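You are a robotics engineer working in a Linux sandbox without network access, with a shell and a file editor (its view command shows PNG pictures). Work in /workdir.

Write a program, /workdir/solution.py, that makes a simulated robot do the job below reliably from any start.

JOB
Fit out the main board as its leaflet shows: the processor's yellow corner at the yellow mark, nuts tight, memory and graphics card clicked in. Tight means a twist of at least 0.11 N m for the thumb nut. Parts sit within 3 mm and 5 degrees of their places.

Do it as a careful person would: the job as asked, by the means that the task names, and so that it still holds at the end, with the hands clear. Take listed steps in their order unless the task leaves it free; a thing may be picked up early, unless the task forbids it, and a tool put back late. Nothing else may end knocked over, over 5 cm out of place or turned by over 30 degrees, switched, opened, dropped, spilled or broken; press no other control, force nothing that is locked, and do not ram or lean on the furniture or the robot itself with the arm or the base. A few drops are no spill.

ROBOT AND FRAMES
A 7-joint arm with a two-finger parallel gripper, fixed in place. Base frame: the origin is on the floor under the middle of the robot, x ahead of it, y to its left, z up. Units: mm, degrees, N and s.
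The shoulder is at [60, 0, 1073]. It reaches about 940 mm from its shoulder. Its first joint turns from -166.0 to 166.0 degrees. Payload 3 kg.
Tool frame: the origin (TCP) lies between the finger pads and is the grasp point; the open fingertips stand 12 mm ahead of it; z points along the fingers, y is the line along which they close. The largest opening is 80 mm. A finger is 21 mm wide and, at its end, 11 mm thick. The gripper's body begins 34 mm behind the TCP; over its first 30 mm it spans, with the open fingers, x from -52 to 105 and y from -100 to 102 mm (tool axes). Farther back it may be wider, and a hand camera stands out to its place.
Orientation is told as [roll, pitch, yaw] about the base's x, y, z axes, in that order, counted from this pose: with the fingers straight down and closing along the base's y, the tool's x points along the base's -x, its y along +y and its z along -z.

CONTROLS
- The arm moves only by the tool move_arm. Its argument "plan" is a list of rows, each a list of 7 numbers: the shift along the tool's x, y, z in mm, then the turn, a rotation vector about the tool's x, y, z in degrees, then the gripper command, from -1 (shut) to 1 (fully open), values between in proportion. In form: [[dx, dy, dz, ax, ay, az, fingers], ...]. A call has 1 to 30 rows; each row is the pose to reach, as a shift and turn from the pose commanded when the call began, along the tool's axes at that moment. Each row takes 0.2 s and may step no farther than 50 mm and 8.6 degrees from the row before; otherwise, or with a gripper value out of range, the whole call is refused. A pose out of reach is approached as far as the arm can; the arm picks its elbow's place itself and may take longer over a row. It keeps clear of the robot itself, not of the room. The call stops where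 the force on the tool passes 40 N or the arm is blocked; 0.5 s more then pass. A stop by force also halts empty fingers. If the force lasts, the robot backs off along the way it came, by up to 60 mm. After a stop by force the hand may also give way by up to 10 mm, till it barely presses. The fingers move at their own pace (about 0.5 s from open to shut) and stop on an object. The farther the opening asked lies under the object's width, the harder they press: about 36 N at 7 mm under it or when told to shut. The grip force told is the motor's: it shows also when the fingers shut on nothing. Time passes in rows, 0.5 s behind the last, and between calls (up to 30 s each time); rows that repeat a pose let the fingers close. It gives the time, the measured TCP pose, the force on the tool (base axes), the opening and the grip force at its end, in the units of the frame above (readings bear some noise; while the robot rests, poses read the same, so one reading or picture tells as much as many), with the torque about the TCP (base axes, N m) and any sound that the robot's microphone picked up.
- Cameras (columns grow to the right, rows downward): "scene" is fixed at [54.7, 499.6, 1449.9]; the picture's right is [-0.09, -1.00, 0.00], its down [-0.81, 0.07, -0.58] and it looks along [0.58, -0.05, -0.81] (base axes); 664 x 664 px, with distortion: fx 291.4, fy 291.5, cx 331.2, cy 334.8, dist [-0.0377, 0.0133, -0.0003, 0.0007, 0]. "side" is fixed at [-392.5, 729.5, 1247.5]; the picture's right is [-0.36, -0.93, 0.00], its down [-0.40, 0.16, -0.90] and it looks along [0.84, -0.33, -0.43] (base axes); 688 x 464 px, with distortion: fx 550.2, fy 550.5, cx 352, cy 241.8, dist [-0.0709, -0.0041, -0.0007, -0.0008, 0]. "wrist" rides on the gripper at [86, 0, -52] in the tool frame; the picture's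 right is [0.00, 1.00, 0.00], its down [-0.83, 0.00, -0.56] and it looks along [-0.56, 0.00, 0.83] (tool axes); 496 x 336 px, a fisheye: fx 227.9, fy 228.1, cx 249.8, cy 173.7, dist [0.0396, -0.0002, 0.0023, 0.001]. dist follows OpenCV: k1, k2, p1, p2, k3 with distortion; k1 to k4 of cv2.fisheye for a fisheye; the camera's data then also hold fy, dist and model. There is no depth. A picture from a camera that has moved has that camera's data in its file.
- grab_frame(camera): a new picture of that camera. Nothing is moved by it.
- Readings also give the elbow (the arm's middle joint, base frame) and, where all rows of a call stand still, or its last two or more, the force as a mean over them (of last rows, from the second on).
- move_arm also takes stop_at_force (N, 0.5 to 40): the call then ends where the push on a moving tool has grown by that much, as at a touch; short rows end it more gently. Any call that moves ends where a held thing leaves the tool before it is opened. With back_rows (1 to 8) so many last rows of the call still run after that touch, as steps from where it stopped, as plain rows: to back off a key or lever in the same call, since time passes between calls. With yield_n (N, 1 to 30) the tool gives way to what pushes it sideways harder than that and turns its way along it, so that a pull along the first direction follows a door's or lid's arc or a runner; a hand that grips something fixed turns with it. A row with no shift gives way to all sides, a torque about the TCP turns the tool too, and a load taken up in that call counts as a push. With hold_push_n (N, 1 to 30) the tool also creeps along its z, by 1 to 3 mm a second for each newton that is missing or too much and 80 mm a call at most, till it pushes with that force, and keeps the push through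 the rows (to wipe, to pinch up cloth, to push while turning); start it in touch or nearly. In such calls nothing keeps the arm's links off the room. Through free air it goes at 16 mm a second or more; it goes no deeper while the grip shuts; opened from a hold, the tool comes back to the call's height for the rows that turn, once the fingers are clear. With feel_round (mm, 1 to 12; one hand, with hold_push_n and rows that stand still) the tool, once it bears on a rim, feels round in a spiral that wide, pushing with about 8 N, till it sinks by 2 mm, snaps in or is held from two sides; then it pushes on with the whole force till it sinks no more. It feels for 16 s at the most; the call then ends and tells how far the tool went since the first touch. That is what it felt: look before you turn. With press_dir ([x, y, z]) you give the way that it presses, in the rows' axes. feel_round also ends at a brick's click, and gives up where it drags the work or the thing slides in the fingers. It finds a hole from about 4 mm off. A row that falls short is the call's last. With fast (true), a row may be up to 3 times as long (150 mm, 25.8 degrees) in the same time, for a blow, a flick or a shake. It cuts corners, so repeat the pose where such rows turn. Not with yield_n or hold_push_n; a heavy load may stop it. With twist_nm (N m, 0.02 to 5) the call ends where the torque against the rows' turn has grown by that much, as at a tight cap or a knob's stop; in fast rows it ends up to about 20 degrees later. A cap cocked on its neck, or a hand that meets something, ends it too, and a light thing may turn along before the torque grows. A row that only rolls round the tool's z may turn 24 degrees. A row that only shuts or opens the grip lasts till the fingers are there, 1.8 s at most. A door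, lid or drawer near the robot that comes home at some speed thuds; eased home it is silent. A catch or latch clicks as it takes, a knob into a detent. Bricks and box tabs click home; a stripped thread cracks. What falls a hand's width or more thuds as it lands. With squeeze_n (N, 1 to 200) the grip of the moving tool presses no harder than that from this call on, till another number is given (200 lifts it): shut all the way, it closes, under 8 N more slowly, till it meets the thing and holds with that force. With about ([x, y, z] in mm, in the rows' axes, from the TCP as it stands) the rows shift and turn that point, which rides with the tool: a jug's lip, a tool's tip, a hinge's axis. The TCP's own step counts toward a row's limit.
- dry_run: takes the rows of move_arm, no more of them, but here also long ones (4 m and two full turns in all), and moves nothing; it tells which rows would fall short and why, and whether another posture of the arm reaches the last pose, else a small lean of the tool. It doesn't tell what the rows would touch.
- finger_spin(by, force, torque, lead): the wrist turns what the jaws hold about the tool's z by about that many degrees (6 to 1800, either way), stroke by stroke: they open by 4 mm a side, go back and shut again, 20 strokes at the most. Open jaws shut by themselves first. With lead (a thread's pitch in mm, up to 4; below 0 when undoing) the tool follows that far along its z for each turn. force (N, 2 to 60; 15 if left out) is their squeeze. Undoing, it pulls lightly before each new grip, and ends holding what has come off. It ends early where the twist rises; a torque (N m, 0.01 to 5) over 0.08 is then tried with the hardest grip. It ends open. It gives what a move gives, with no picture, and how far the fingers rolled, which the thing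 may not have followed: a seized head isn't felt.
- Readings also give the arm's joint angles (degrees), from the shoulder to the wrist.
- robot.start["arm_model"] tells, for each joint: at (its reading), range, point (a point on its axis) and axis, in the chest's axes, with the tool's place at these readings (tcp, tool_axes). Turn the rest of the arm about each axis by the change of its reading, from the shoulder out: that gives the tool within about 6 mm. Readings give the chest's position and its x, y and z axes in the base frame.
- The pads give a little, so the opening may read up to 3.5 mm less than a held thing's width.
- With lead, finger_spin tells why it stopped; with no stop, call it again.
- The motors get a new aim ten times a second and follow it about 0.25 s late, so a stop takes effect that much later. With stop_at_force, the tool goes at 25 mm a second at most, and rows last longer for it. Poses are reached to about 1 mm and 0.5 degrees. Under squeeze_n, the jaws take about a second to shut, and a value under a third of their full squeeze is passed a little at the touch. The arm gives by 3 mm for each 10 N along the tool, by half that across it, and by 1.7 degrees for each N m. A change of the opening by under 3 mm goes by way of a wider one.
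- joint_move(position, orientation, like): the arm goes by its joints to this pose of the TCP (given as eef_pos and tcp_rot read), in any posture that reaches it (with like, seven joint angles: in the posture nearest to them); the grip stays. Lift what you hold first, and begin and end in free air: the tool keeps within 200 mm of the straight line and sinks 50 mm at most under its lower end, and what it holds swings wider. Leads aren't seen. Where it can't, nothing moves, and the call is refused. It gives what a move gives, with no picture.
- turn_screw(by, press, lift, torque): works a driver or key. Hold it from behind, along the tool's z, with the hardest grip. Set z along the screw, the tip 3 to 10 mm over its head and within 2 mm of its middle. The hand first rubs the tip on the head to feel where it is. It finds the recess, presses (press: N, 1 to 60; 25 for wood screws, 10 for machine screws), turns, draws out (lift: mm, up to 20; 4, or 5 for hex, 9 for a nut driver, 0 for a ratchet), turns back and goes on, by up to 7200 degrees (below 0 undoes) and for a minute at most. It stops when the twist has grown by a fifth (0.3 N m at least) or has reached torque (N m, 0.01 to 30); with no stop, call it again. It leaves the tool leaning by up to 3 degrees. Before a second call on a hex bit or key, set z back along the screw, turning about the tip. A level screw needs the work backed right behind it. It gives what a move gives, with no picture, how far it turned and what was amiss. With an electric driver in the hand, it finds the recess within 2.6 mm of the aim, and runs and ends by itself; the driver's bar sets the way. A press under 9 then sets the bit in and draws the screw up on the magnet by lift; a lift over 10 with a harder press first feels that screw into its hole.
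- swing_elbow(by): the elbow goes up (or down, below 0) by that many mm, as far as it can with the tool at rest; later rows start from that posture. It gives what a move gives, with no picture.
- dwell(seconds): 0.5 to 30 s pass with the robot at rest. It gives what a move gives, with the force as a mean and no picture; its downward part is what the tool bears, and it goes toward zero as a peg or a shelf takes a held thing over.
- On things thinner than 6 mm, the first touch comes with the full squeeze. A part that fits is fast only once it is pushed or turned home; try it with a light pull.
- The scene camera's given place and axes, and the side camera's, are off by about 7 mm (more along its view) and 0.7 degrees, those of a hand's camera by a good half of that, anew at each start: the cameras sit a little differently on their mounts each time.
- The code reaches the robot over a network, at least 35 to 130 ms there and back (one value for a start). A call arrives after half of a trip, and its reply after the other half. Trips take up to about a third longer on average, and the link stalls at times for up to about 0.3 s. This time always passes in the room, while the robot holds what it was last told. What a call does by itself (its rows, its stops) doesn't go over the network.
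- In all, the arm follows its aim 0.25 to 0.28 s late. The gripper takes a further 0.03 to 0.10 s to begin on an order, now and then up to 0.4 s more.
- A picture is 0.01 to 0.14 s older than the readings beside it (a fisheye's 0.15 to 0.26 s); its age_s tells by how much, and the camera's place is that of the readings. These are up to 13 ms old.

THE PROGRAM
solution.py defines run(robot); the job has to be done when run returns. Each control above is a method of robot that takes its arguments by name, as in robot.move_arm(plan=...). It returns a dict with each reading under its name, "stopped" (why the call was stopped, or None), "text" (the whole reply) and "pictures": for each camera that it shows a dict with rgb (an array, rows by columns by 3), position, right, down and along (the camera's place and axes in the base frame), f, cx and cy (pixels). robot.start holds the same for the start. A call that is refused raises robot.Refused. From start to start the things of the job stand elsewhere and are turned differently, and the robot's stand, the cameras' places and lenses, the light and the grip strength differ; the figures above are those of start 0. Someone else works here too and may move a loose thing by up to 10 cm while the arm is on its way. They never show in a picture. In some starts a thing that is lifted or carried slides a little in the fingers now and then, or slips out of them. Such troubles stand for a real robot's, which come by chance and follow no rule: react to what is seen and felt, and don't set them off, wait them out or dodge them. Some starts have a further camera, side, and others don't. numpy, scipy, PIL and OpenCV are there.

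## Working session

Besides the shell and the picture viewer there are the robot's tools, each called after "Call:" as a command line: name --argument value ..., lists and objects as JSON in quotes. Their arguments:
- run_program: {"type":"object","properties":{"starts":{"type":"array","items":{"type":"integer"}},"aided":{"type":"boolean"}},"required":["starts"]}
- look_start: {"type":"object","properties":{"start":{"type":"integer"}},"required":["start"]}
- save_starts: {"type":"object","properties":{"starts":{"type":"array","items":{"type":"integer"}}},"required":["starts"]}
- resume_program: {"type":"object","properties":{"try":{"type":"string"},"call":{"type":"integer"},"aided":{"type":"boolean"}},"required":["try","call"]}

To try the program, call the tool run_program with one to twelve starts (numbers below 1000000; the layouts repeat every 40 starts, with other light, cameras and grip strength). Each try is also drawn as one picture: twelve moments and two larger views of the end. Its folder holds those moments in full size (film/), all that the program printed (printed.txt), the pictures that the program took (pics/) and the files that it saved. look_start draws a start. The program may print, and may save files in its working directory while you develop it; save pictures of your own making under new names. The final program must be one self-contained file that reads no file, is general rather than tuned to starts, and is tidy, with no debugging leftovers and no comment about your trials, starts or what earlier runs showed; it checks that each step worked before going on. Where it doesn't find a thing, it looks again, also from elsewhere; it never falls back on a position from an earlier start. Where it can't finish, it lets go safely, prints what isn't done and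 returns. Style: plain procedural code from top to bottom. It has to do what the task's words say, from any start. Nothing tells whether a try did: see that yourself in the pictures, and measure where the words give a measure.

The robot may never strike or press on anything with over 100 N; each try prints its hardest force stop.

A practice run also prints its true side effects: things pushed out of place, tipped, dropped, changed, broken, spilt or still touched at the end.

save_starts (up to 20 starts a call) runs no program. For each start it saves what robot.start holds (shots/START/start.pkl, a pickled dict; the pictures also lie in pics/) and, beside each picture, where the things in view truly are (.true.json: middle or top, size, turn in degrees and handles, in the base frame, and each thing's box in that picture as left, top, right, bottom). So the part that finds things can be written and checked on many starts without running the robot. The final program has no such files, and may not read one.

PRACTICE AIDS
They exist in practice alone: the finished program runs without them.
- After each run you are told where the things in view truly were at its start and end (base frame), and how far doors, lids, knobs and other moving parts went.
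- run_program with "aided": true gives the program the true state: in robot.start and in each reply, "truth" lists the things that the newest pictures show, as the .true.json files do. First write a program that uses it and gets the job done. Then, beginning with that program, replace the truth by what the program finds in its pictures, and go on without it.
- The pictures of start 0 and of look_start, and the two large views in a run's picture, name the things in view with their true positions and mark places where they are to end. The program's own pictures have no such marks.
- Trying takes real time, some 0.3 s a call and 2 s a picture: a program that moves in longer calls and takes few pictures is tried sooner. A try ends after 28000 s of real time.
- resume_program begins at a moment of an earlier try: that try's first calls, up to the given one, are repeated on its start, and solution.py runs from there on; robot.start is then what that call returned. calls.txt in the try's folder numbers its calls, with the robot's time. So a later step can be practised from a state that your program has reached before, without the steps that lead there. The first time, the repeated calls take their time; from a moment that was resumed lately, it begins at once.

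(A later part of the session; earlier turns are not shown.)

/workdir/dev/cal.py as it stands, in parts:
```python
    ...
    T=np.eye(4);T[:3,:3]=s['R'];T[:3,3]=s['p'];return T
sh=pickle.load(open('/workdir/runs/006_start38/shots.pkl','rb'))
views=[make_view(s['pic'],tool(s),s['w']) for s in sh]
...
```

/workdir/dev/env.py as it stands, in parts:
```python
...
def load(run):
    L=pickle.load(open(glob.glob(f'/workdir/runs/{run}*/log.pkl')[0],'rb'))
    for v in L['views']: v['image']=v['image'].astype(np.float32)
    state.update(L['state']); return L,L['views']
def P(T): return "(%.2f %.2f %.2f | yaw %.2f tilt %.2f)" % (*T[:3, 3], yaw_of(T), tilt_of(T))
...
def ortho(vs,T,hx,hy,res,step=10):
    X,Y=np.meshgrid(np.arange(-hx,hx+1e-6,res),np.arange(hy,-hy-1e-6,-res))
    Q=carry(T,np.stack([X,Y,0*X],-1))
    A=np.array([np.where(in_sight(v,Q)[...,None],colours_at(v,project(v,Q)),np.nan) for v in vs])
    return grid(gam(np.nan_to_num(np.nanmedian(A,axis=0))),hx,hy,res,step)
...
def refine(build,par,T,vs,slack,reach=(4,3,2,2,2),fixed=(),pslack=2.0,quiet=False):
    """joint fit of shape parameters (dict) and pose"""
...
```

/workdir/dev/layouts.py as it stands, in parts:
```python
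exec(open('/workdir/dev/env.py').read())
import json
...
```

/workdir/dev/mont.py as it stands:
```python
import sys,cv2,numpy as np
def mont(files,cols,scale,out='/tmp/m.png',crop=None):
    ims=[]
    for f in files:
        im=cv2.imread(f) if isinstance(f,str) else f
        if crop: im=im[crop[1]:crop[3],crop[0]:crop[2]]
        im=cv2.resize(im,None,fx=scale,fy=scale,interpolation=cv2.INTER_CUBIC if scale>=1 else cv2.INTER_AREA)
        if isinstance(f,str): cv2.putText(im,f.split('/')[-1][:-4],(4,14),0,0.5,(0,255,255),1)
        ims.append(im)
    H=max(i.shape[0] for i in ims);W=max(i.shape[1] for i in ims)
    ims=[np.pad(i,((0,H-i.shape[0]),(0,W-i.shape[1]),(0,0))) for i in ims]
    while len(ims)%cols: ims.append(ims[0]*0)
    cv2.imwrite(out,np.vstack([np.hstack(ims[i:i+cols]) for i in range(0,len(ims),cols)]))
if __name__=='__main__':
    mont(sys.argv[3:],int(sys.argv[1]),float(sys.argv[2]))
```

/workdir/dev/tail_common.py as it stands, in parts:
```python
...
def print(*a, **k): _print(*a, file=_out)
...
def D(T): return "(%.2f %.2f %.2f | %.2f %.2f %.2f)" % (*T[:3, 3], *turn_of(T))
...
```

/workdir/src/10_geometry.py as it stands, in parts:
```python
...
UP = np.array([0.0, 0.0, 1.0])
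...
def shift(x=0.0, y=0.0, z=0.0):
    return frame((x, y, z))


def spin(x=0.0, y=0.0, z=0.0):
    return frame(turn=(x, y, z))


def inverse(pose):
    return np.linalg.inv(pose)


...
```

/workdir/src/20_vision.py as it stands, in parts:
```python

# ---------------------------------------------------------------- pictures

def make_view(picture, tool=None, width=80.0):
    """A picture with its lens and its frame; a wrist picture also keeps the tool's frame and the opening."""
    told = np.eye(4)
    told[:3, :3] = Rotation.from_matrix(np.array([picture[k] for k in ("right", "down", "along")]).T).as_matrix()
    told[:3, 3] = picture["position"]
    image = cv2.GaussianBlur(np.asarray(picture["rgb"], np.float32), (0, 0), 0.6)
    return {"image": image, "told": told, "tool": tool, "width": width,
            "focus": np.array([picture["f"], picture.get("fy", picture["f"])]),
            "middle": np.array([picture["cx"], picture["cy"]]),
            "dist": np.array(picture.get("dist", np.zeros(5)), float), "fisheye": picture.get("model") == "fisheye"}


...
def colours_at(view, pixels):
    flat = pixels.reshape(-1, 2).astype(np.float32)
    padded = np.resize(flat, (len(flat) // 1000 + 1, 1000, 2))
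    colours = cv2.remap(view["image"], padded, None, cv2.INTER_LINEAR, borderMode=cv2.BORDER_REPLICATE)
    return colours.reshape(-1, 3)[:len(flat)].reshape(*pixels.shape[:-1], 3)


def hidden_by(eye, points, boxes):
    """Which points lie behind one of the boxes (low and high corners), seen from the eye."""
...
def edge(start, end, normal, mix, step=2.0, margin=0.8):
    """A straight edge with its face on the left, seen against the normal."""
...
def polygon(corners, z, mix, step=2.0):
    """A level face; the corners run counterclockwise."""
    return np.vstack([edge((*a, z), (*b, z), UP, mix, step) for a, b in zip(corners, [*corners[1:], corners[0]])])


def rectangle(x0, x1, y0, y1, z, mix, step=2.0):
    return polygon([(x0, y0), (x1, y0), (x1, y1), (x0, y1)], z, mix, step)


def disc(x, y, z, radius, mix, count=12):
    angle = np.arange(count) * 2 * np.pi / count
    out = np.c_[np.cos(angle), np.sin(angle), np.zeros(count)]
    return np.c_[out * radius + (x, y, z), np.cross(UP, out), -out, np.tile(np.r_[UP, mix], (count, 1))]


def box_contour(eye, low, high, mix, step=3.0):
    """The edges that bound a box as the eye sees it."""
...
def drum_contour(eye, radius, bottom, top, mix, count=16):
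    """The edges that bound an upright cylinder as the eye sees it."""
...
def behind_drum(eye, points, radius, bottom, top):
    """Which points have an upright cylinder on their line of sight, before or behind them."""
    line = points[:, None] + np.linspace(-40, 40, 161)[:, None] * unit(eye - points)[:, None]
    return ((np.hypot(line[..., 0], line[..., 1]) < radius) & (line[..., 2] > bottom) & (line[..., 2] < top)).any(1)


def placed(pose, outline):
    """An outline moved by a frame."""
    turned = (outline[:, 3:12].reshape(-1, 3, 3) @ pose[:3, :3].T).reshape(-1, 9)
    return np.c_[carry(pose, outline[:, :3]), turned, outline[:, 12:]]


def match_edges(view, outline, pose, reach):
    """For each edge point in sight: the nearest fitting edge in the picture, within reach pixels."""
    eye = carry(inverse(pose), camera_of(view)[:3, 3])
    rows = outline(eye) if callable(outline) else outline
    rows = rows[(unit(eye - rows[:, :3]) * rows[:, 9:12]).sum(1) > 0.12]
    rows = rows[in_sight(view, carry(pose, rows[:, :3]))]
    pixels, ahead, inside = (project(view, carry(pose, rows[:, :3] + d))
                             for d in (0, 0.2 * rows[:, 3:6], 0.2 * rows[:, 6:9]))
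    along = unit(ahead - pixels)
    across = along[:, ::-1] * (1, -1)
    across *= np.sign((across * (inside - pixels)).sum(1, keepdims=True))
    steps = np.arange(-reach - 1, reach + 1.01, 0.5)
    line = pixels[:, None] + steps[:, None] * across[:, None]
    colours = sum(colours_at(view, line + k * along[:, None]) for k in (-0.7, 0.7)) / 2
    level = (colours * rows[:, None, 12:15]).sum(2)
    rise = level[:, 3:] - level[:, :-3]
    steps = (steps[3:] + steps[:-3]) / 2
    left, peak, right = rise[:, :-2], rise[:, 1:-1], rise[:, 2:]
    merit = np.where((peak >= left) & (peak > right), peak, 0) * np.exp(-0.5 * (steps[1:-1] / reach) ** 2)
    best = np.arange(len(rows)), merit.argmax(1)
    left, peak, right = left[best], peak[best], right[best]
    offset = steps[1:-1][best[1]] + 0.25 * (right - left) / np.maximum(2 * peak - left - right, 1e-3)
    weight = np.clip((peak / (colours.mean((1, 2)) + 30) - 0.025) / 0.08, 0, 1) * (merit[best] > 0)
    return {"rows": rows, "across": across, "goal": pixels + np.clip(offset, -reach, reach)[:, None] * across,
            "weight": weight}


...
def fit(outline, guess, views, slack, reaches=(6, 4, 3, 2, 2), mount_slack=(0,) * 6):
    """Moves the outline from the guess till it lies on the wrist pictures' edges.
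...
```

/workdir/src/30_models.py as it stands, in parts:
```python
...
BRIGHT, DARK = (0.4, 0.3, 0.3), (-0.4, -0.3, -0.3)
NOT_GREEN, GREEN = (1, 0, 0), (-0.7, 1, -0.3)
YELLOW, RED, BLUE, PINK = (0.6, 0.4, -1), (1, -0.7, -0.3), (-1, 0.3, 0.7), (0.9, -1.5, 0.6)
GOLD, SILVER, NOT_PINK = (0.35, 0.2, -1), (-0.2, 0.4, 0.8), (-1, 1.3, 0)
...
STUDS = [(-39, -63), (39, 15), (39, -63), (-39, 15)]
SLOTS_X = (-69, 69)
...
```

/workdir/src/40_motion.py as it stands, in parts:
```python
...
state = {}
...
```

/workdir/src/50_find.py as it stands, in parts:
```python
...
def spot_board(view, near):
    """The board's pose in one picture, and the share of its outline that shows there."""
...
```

```bash
cd /workdir && python3 - <<'E'
s=open('src/20_vision.py').read()
s=s.replace('''    image = cv2.GaussianBlur(np.asarray(picture["rgb"], np.float32), (0, 0), 0.6)
''','''    image = cv2.GaussianBlur(np.asarray(picture["rgb"], np.float32) ** GAMMA, (0, 0), 0.5) ** (1 / GAMMA)
''')
s=s.replace('''# ---------------------------------------------------------------- pictures
''','''# ---------------------------------------------------------------- pictures

GAMMA = 2.2

''')
s=s.replace('''def match_edges(view, outline, pose, reach):
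    """For each edge point in sight: the nearest fitting edge in the picture, within reach pixels."""
''','''def half_light(view, pixels, along, across):
    """Edge pixels moved across their edges to where the light is half the one side's and half the other's."""
    for _ in range(2):
        line = pixels[:, None] + np.linspace(-2.2, 2.2, 9)[:, None] * across[:, None]
        light = sum(colours_at(view, line + k * along[:, None]) ** GAMMA for k in (-0.7, 0.7))
        light -= light[:, :1]
        blend = np.clip((light * light[:, -1:]).sum(2) / ((light[:, -1:] ** 2).sum(2) + 1), 0, 1)
        pixels = pixels + np.clip(2.2 - 0.55 * (blend.sum(1, keepdims=True) - 0.5), -0.8, 0.8) * across
    return pixels


def match_edges(view, outline, pose, reach):
    """For each edge point in sight: the nearest fitting edge in the picture, within reach pixels."""
''')
s=s.replace('''    return {"rows": rows, "across": across, "goal": pixels + np.clip(offset, -reach, reach)[:, None] * across,
            "weight": weight}
''','''    goal = half_light(view, pixels + np.clip(offset, -reach, reach)[:, None] * across, along, across)
    return {"rows": rows, "across": across, "goal": goal, "weight": weight}
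''')
open('src/20_vision.py','w').write(s)
s=open('dev/env.py').read()
s=s.replace('''    for v in L['views']: v['image']=v['image'].astype(np.float32)
''','''    d=glob.glob(f'/workdir/runs/{run}*')[0]; fs=[f for f in sorted(glob.glob(d+'/pics/*_wrist.png'),key=lambda f:int(f.split('/')[-1].split('_')[0])) if '/000_' not in f][-len(L['views']):]
    for v,f in zip(L['views'],fs):
        raw=v['raw'] if 'raw' in v else cv2.imread(f)[...,::-1]
        v['image']=cv2.GaussianBlur(raw.astype(np.float32)**GAMMA,(0,0),.5)**(1/GAMMA)
''')
open('dev/env.py','w').write(s)
E
cat > /tmp/a.py <<'E'
exec(open('/workdir/dev/env.py').read())
L,V=load('010')
def brd(p):
    g=np.vstack([edge((p['go'],12,p['gz']),(p['go'],p['go'],p['gz']),UP,NOT_GREEN),edge((p['go'],p['go'],p['gz']),(12,p['go'],p['gz']),UP,NOT_GREEN),edge((p['gi'],p['gi'],p['gz']),(p['gi'],12,p['gz']),UP,BRIGHT),edge((12,p['gi'],p['gz']),(p['gi'],p['gi'],p['gz']),UP,BRIGHT)])
    return np.vstack([polygon([(p['tx0'],p['ty1']),(p['tx1'],p['ty0']),(p['tx1'],p['ty1'])],p['tz'],YELLOW),disc(0,p['by'],p['bz'],p['br'],NOT_GREEN,24),rectangle(p['px0'],p['px1'],p['py0'],p['py1'],p['pz'],NOT_GREEN,4),rectangle(-p['fx'],p['fx'],p['fy0'],p['fy1'],p['fz'],BRIGHT,8),
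      *[placed(shift(0,-24)@spin(z=a),g) for a in(0,90,180,270)],*[disc(x,p['cy'],p['cz'],p['cr'],BRIGHT,6) for x in range(-27,28,9)],*[disc(x,y,p['sz'],p['sr'],NOT_GREEN) for x,y in STUDS],*[disc(x,y,p['hz'],p['hr'],YELLOW,6) for x in(-96,96) for y in(-96,96)],
      *[rectangle(x-p['lw'],x+p['lw'],p['l0'],p['l1'],p['lz'],RED) for x in SLOTS_X],*[rectangle(x-p['ww'],x+p['ww'],p['w0'],p['w1'],p['wz'],NOT_GREEN) for x in SLOTS_X]])
p=dict(go=23.75,gi=20.1,gz=6,tx0=-34.8,tx1=-24.5,ty0=-58.9,ty1=-48.6,tz=.5,by=36,bz=4,br=10,px0=-37.3,px1=61.4,py0=61.3,py1=70.7,pz=10.45,fx=50.2,fy0=-89.4,fy1=-86.6,fz=11.1,cy=-80.9,cz=5.65,cr=2.9,sz=10.85,sr=5.6,hz=1.6,hr=2.7,lw=4.6,l0=-97.1,l1=-87.5,lz=12.9,ww=4.6,w0=39.5,w1=49.2,wz=13.2)
B=state['board']
for k in range(2):
    B,s=fit(brd(p),B,V[:5],(1,1,1,0,0,1),(2,2,2),(2,2,2,.5,.5,.5)); print(P(B),s,D(state['mount']) if 0 else state['mount'][:3,3])
    p,B=refine(brd,p,B,V[:5],(1,1,0,0,0,1),reach=(2,2,2),quiet=k==0)
# 30 views of start 38
import pickle
S=pickle.load(open('/workdir/runs/006_start38/shots.pkl','rb')); print(type(S),type(S[0]),S[0].keys() if hasattr(S[0],'keys') else [type(x) for x in S[0]])
E
python3 /tmp/a.py; cat dev/cal.py | head -20
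```

```text
(562.69 262.00 767.46 | yaw 0.86 tilt 0.00) 0.8045193948955651 [ 80.19  -0.71 -42.91]
(562.81 262.15 767.63 | yaw 0.80 tilt 0.00) 0.8980370855474058 [ 80.08  -0.54 -43.09]
(562.80 262.15 767.63 | yaw 0.80 tilt 0.00) share 0.90 go=23.53(0.04) gi=20.32(0.05) gz=5.91(0.09) tx0=-35.04(0.42) tx1=-25.36(0.14) ty0=-58.65(0.40) ty1=-49.63(0.15) tz=0.09(0.21) by=36.04(0.09) bz=3.78(0.14) br=9.59(0.05) px0=-36.85(0.18) px1=60.93(0.20) py0=61.23(0.10) py1=70.49(0.08) pz=10.49(0.13) fx=50.00(0.17) fy0=-89.45(0.09) fy1=-86.82(0.08) fz=10.94(0.18) cy=-80.90(0.07) cz=5.50(0.10) cr=2.42(0.04) sz=10.74(0.10) sr=5.26(0.04) hz=1.56(0.17) hr=2.20(0.09) lw=4.23(0.07) l0=-96.68(0.12) l1=-87.93(0.13) lz=13.33(0.13) ww=4.37(0.08) w0=39.85(0.12) w1=48.96(0.10) wz=12.95(0.13)
<class 'list'> <class 'dict'> dict_keys(['tag', 'pic', 'p', 'R', 'q', 'w'])
import sys,pickle,time; sys.path.insert(0,'/workdir/dev')
import glob
for f in sorted(glob.glob('/workdir/src/*.py')): exec(open(f).read())
def tool(s):
    T=np.eye(4);T[:3,:3]=s['R'];T[:3,3]=s['p'];return T
sh=pickle.load(open('/workdir/runs/006_start38/shots.pkl','rb'))
views=[make_view(s['pic'],tool(s),s['w']) for s in sh]
M0=inverse(views[0]['tool'])@views[0]['told']; state['mount']=M0
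for v in views[::5]:
    t=time.time(); B,sc=spot_board(v,np.array([470,350,767.])); print(B[:3,3].round(1),yaw_of(B).round(2),round(sc,2),time.time()-t)
B0=B
B,sc=fit(BOARD,B,views,(8,8,8,0,0,2),(10,8,6,4,3,2,2),mount_slack=(5,5,5,1,1,1)); print(sc,B[:3,3],state['mount'][:3,3]); MM=state['mount']
for sub in ((10,1,14,22,26),(10,6,14,21,28),(15,7,19,21,25),(5,2,9,16,20),(10,1,21),(10,4,24,25)):
    state['mount']=M0
    vs=[views[i] for i in sub]
    b,_=spot_board(vs[0],B[:3,3])
    b,sc=fit(BOARD,b,vs,(8,8,8,0,0,2),(12,9,6,4,3,2,2),mount_slack=(5,5,5,1,1,1))
    print(sub,round(sc,2),(b-B)[:3,3].round(2),(state['mount']-MM)[:3,3].round(2),turn_of(state['mount']@inverse(MM)).round(2))
# scene picture seeds
import json
```

```bash
cd /workdir && cat >> /tmp/a.py <<'E'
def tool(s):
    T=np.eye(4);T[:3,:3]=s['R'];T[:3,3]=s['p'];return T
views=[make_view(s['pic'],tool(s),s['w']) for s in S]; M33=state['mount']; p33=dict(p)
state['mount']=inverse(views[0]['tool'])@views[0]['told']
B,sc=spot_board(views[10],np.array([470,350,767.]))
B,sc=fit(brd(p),B,views,(8,8,8,0,0,2),(10,8,6,4,3,2,2),mount_slack=(5,5,5,1,1,1))
for k in range(2):
    p,B=refine(brd,p,B,views,(1,1,0,0,0,1),reach=(2,2,2),quiet=k==0); B,s=fit(brd(p),B,views,(1,1,1,0,0,1),(2,2),(2,2,2,.5,.5,.5))
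print(P(B),s)
state['mount']=M33
def cpu(p): return np.vstack([polygon([(p['a'],p['a']),(p['c'],p['a']),(p['a'],p['c'])],p['tz'],YELLOW,1.5),rectangle(-p['w'],p['w'],-p['w'],p['w'],p['z'],SILVER,3)])
refine(cpu,dict(a=-18,c=-3,w=19.2,z=2.3,tz=2.6),shift(308,385.85,760.5)@spin(z=-46.55),[v for v in V if v['tag']=='cpu'],(3,3,0,0,0,3))
def nut(p):
    def f(eye):
        h=drum_contour(eye,p['R'],p['s'],13,GOLD,24); n=drum_contour(eye,p['r'],p['b'],p['s'],GOLD)
        return np.vstack([h[~behind_drum(eye,h[:,:3],5.5,-13,-1)],n[~behind_drum(eye,n[:,:3],8.5,-0.5,13)]])
    return f
for k in (0,2,3,1): refine(nut,dict(R=8,r=5,s=0,b=-13),L['T']['thumb nut'][k],[v for v in V if v['tag']=='nut'],(3,3,3,0,0,0))
def block(p):
    arm=np.vstack([disc(p['h'],0,p['az'],p['hr'],DARK,8), edge((38,-p['aw'],p['az']),(p['h'],-p['aw'],p['az']),UP,SILVER,3),edge((p['h'],p['aw'],p['az']),(38,p['aw'],p['az']),UP,SILVER,3),
       np.roll(disc(p['h'],0,p['az'],p['aw'],SILVER,14),3,0)[:7], disc(p['s'],0,p['sz'],p['sr'],NOT_GREEN,6), placed(spin(z=-45),edge((p['b'],-16,p['bz']),(p['b'],16,p['bz']),UP,BLUE,4))])
    return np.vstack([placed(spin(z=45+90*k),arm) for k in range(4)]+[disc(s*p['px'],0,p['pz'],p['pr'],NOT_GREEN,20) for s in(-1,1)]+[disc(s*p['px'],0,p['pz'],p['pi'],DARK,8) for s in(-1,1)])
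def vis(par):
    o=block(par); o0=block(p0)
    return lambda eye:o[(o0[:,2]>0)|~hidden_by(eye,o0[:,:3],[((-25,-25,-6),(25,25,9))])]
p0=dict(h=55.15,az=-7,hr=2.4,aw=7.5,s=24.7,sz=10,sr=2,b=22,bz=9,px=11,pz=12,pr=8.5,pi=2.5)
refine(vis,p0,L['T']['water block'][0],[v for v in V if v['tag']=='block'],(3,3,0,2,2,3))
def mem(p): return lambda eye:np.vstack([box_contour(eye,(-p['r'],p['y0'],p['z0']),(p['r'],p['yr'],p['z1']),RED,2),edge((p['w'],-42,20.5),(p['w'],p['y1'],20.5),UP,SILVER,4),edge((p['w'],p['y1'],20.5),(-p['w'],p['y1'],20.5),UP,SILVER,1.5),edge((-p['w'],p['y1'],20.5),(-p['w'],-42,20.5),UP,SILVER,4)])
for k in(0,1): refine(mem,dict(w=3.2,r=3.2,y0=-61,y1=61,z0=16,z1=20.5,yr=-42),L['T']['memory stick'][k],[v for v in V if v['tag']=='mem'],(3,0,3,2,0,3))
def card(p):
    face=shift(0,p['fy'],0)@spin(x=90)
    return np.vstack([placed(face,np.vstack([polygon([(p['a']+k*p['d'],p['zb']),(p['a']+k*p['d']+p['w'],p['zb']),(p['b']+k*p['d']+p['w'],p['zt']),(p['b']+k*p['d'],p['zt'])],0,BLUE,6) for k in range(3)]+[rectangle(p['fx0'],p['fx1'],p['fz0'],p['fz1'],0,BRIGHT,8)])),
       edge((p['x0'],p['y1'],p['z1']),(p['x0'],p['y0'],p['z1']),UP,DARK,4),edge((84,p['y1'],p['z1']),(p['x0'],p['y1'],p['z1']),UP,DARK,8),edge((p['x0'],p['y0'],p['z1']),(84,p['y0'],p['z1']),UP,DARK,8),
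       placed(shift(0,p['cy'],0)@spin(x=90),np.vstack([edge((-35,-56,0),(25,-56,0),UP,GOLD,5)]))])
refine(card,dict(fy=-18.5,a=-70,b=-50.6,d=10,w=5,zb=-27,zt=33.7,fx0=-83,fx1=81,fz0=-41.4,fz1=47,x0=-86,y0=-18,y1=18.7,z1=47,cy=-15),shift(439,593,805)@spin(z=-46.6),[v for v in V if v['tag']=='card']+V[5:8]+V[15:17],(0,0,0,2,2,3))
E
python3 /tmp/a.py | tail -n +5 | sed 's/([0-9.]*)//g'
```

```text
(457.34 367.36 767.19 | yaw -127.41 tilt 0.00) share 0.82 go=23.53 gi=20.26 gz=5.90 tx0=-35.19 tx1=-25.24 ty0=-59.09 ty1=-49.47 tz=0.26 by=35.98 bz=3.95 br=9.61 px0=-36.87 px1=60.91 py0=61.38 py1=70.42 pz=10.41 fx=49.94 fy0=-89.31 fy1=-86.75 fz=10.73 cy=-80.87 cz=5.40 cr=2.52 sz=10.74 sr=5.33 hz=1.85 hr=2.34 lw=4.29 l0=-96.93 l1=-87.98 lz=13.04 ww=4.30 w0=39.84 w1=48.88 wz=13.12
(457.34 367.36 767.19 | yaw -127.41 tilt 0.00) 0.8204054542434002
(307.87 385.86 760.50 | yaw -46.66 tilt 0.00) share 0.77 a=-18.22 c=-3.29 w=19.31 z=2.42 tz=3.05
(203.35 462.04 762.09 | yaw 62.00 tilt 0.00) share 0.85 R=7.89 r=5.07 s=1.24 b=-12.19
(234.48 433.55 762.10 | yaw 48.00 tilt 0.00) share 0.85 R=7.89 r=5.15 s=1.17 b=-11.97
(257.25 459.10 762.21 | yaw 51.00 tilt 0.00) share 0.88 R=7.92 r=5.03 s=0.89 b=-13.51
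(181.18 575.43 752.66 | yaw 45.00 tilt 0.00) share 0.85 R=7.90 r=5.20 s=1.12 b=-12.76
(385.21 479.16 767.00 | yaw -46.52 tilt 0.06) share 0.90 h=55.26 az=-6.55 hr=2.66 aw=7.45 s=24.80 sz=9.89 sr=1.72 b=22.06 bz=9.45 px=10.52 pz=12.28 pr=8.15 pi=2.65
(282.35 580.70 769.45 | yaw -46.49 tilt 0.15) share 0.78 w=3.28 r=3.29 y0=-61.11 y1=61.48 z0=15.24 z1=20.48 yr=-42.26
(316.83 544.18 769.43 | yaw -46.50 tilt 0.06) share 0.84 w=3.27 r=3.02 y0=-60.95 y1=61.34 z0=14.61 z1=20.63 yr=-41.85
(439.00 593.00 805.00 | yaw -46.69 tilt 0.17) share 0.67 fy=-18.56 a=-70.19 b=-50.81 d=10.06 w=5.41 zb=-26.84 zt=33.93 fx0=-82.79 fx1=80.63 fz0=-41.00 fz1=46.93 x0=-86.52 y0=-18.27 y1=19.05 z1=46.81 cy=-15.35
```

```bash
cd /workdir && cat > /tmp/a.py <<'E'
exec(open('/workdir/dev/env.py').read())
L,V=load('015'); L,V0=load('014')
M=shift(354.29,511.86,749)@spin(z=-46.57)
vs=[v for v in V[-6:-3]]+V0[8:11]
a=ortho(V[-6:-4],M@shift(44.5,0,6),40,40,0.16); b=ortho(V0[8:11],M@shift(59.5,-120,9.5),40,40,0.16)
L,V=load('010')
c=ortho([V[i] for i in (22,23,25,26,27,28)],M@shift(-74,-53,15),50,30,0.16); d=ortho([V[i] for i in (15,16,29,30,31)],M@shift(50,92,25),40,30,0.16)
mont([a,b,c,d],2,0.8)
E
python3 /tmp/a.py
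```

```text
(no output)
```

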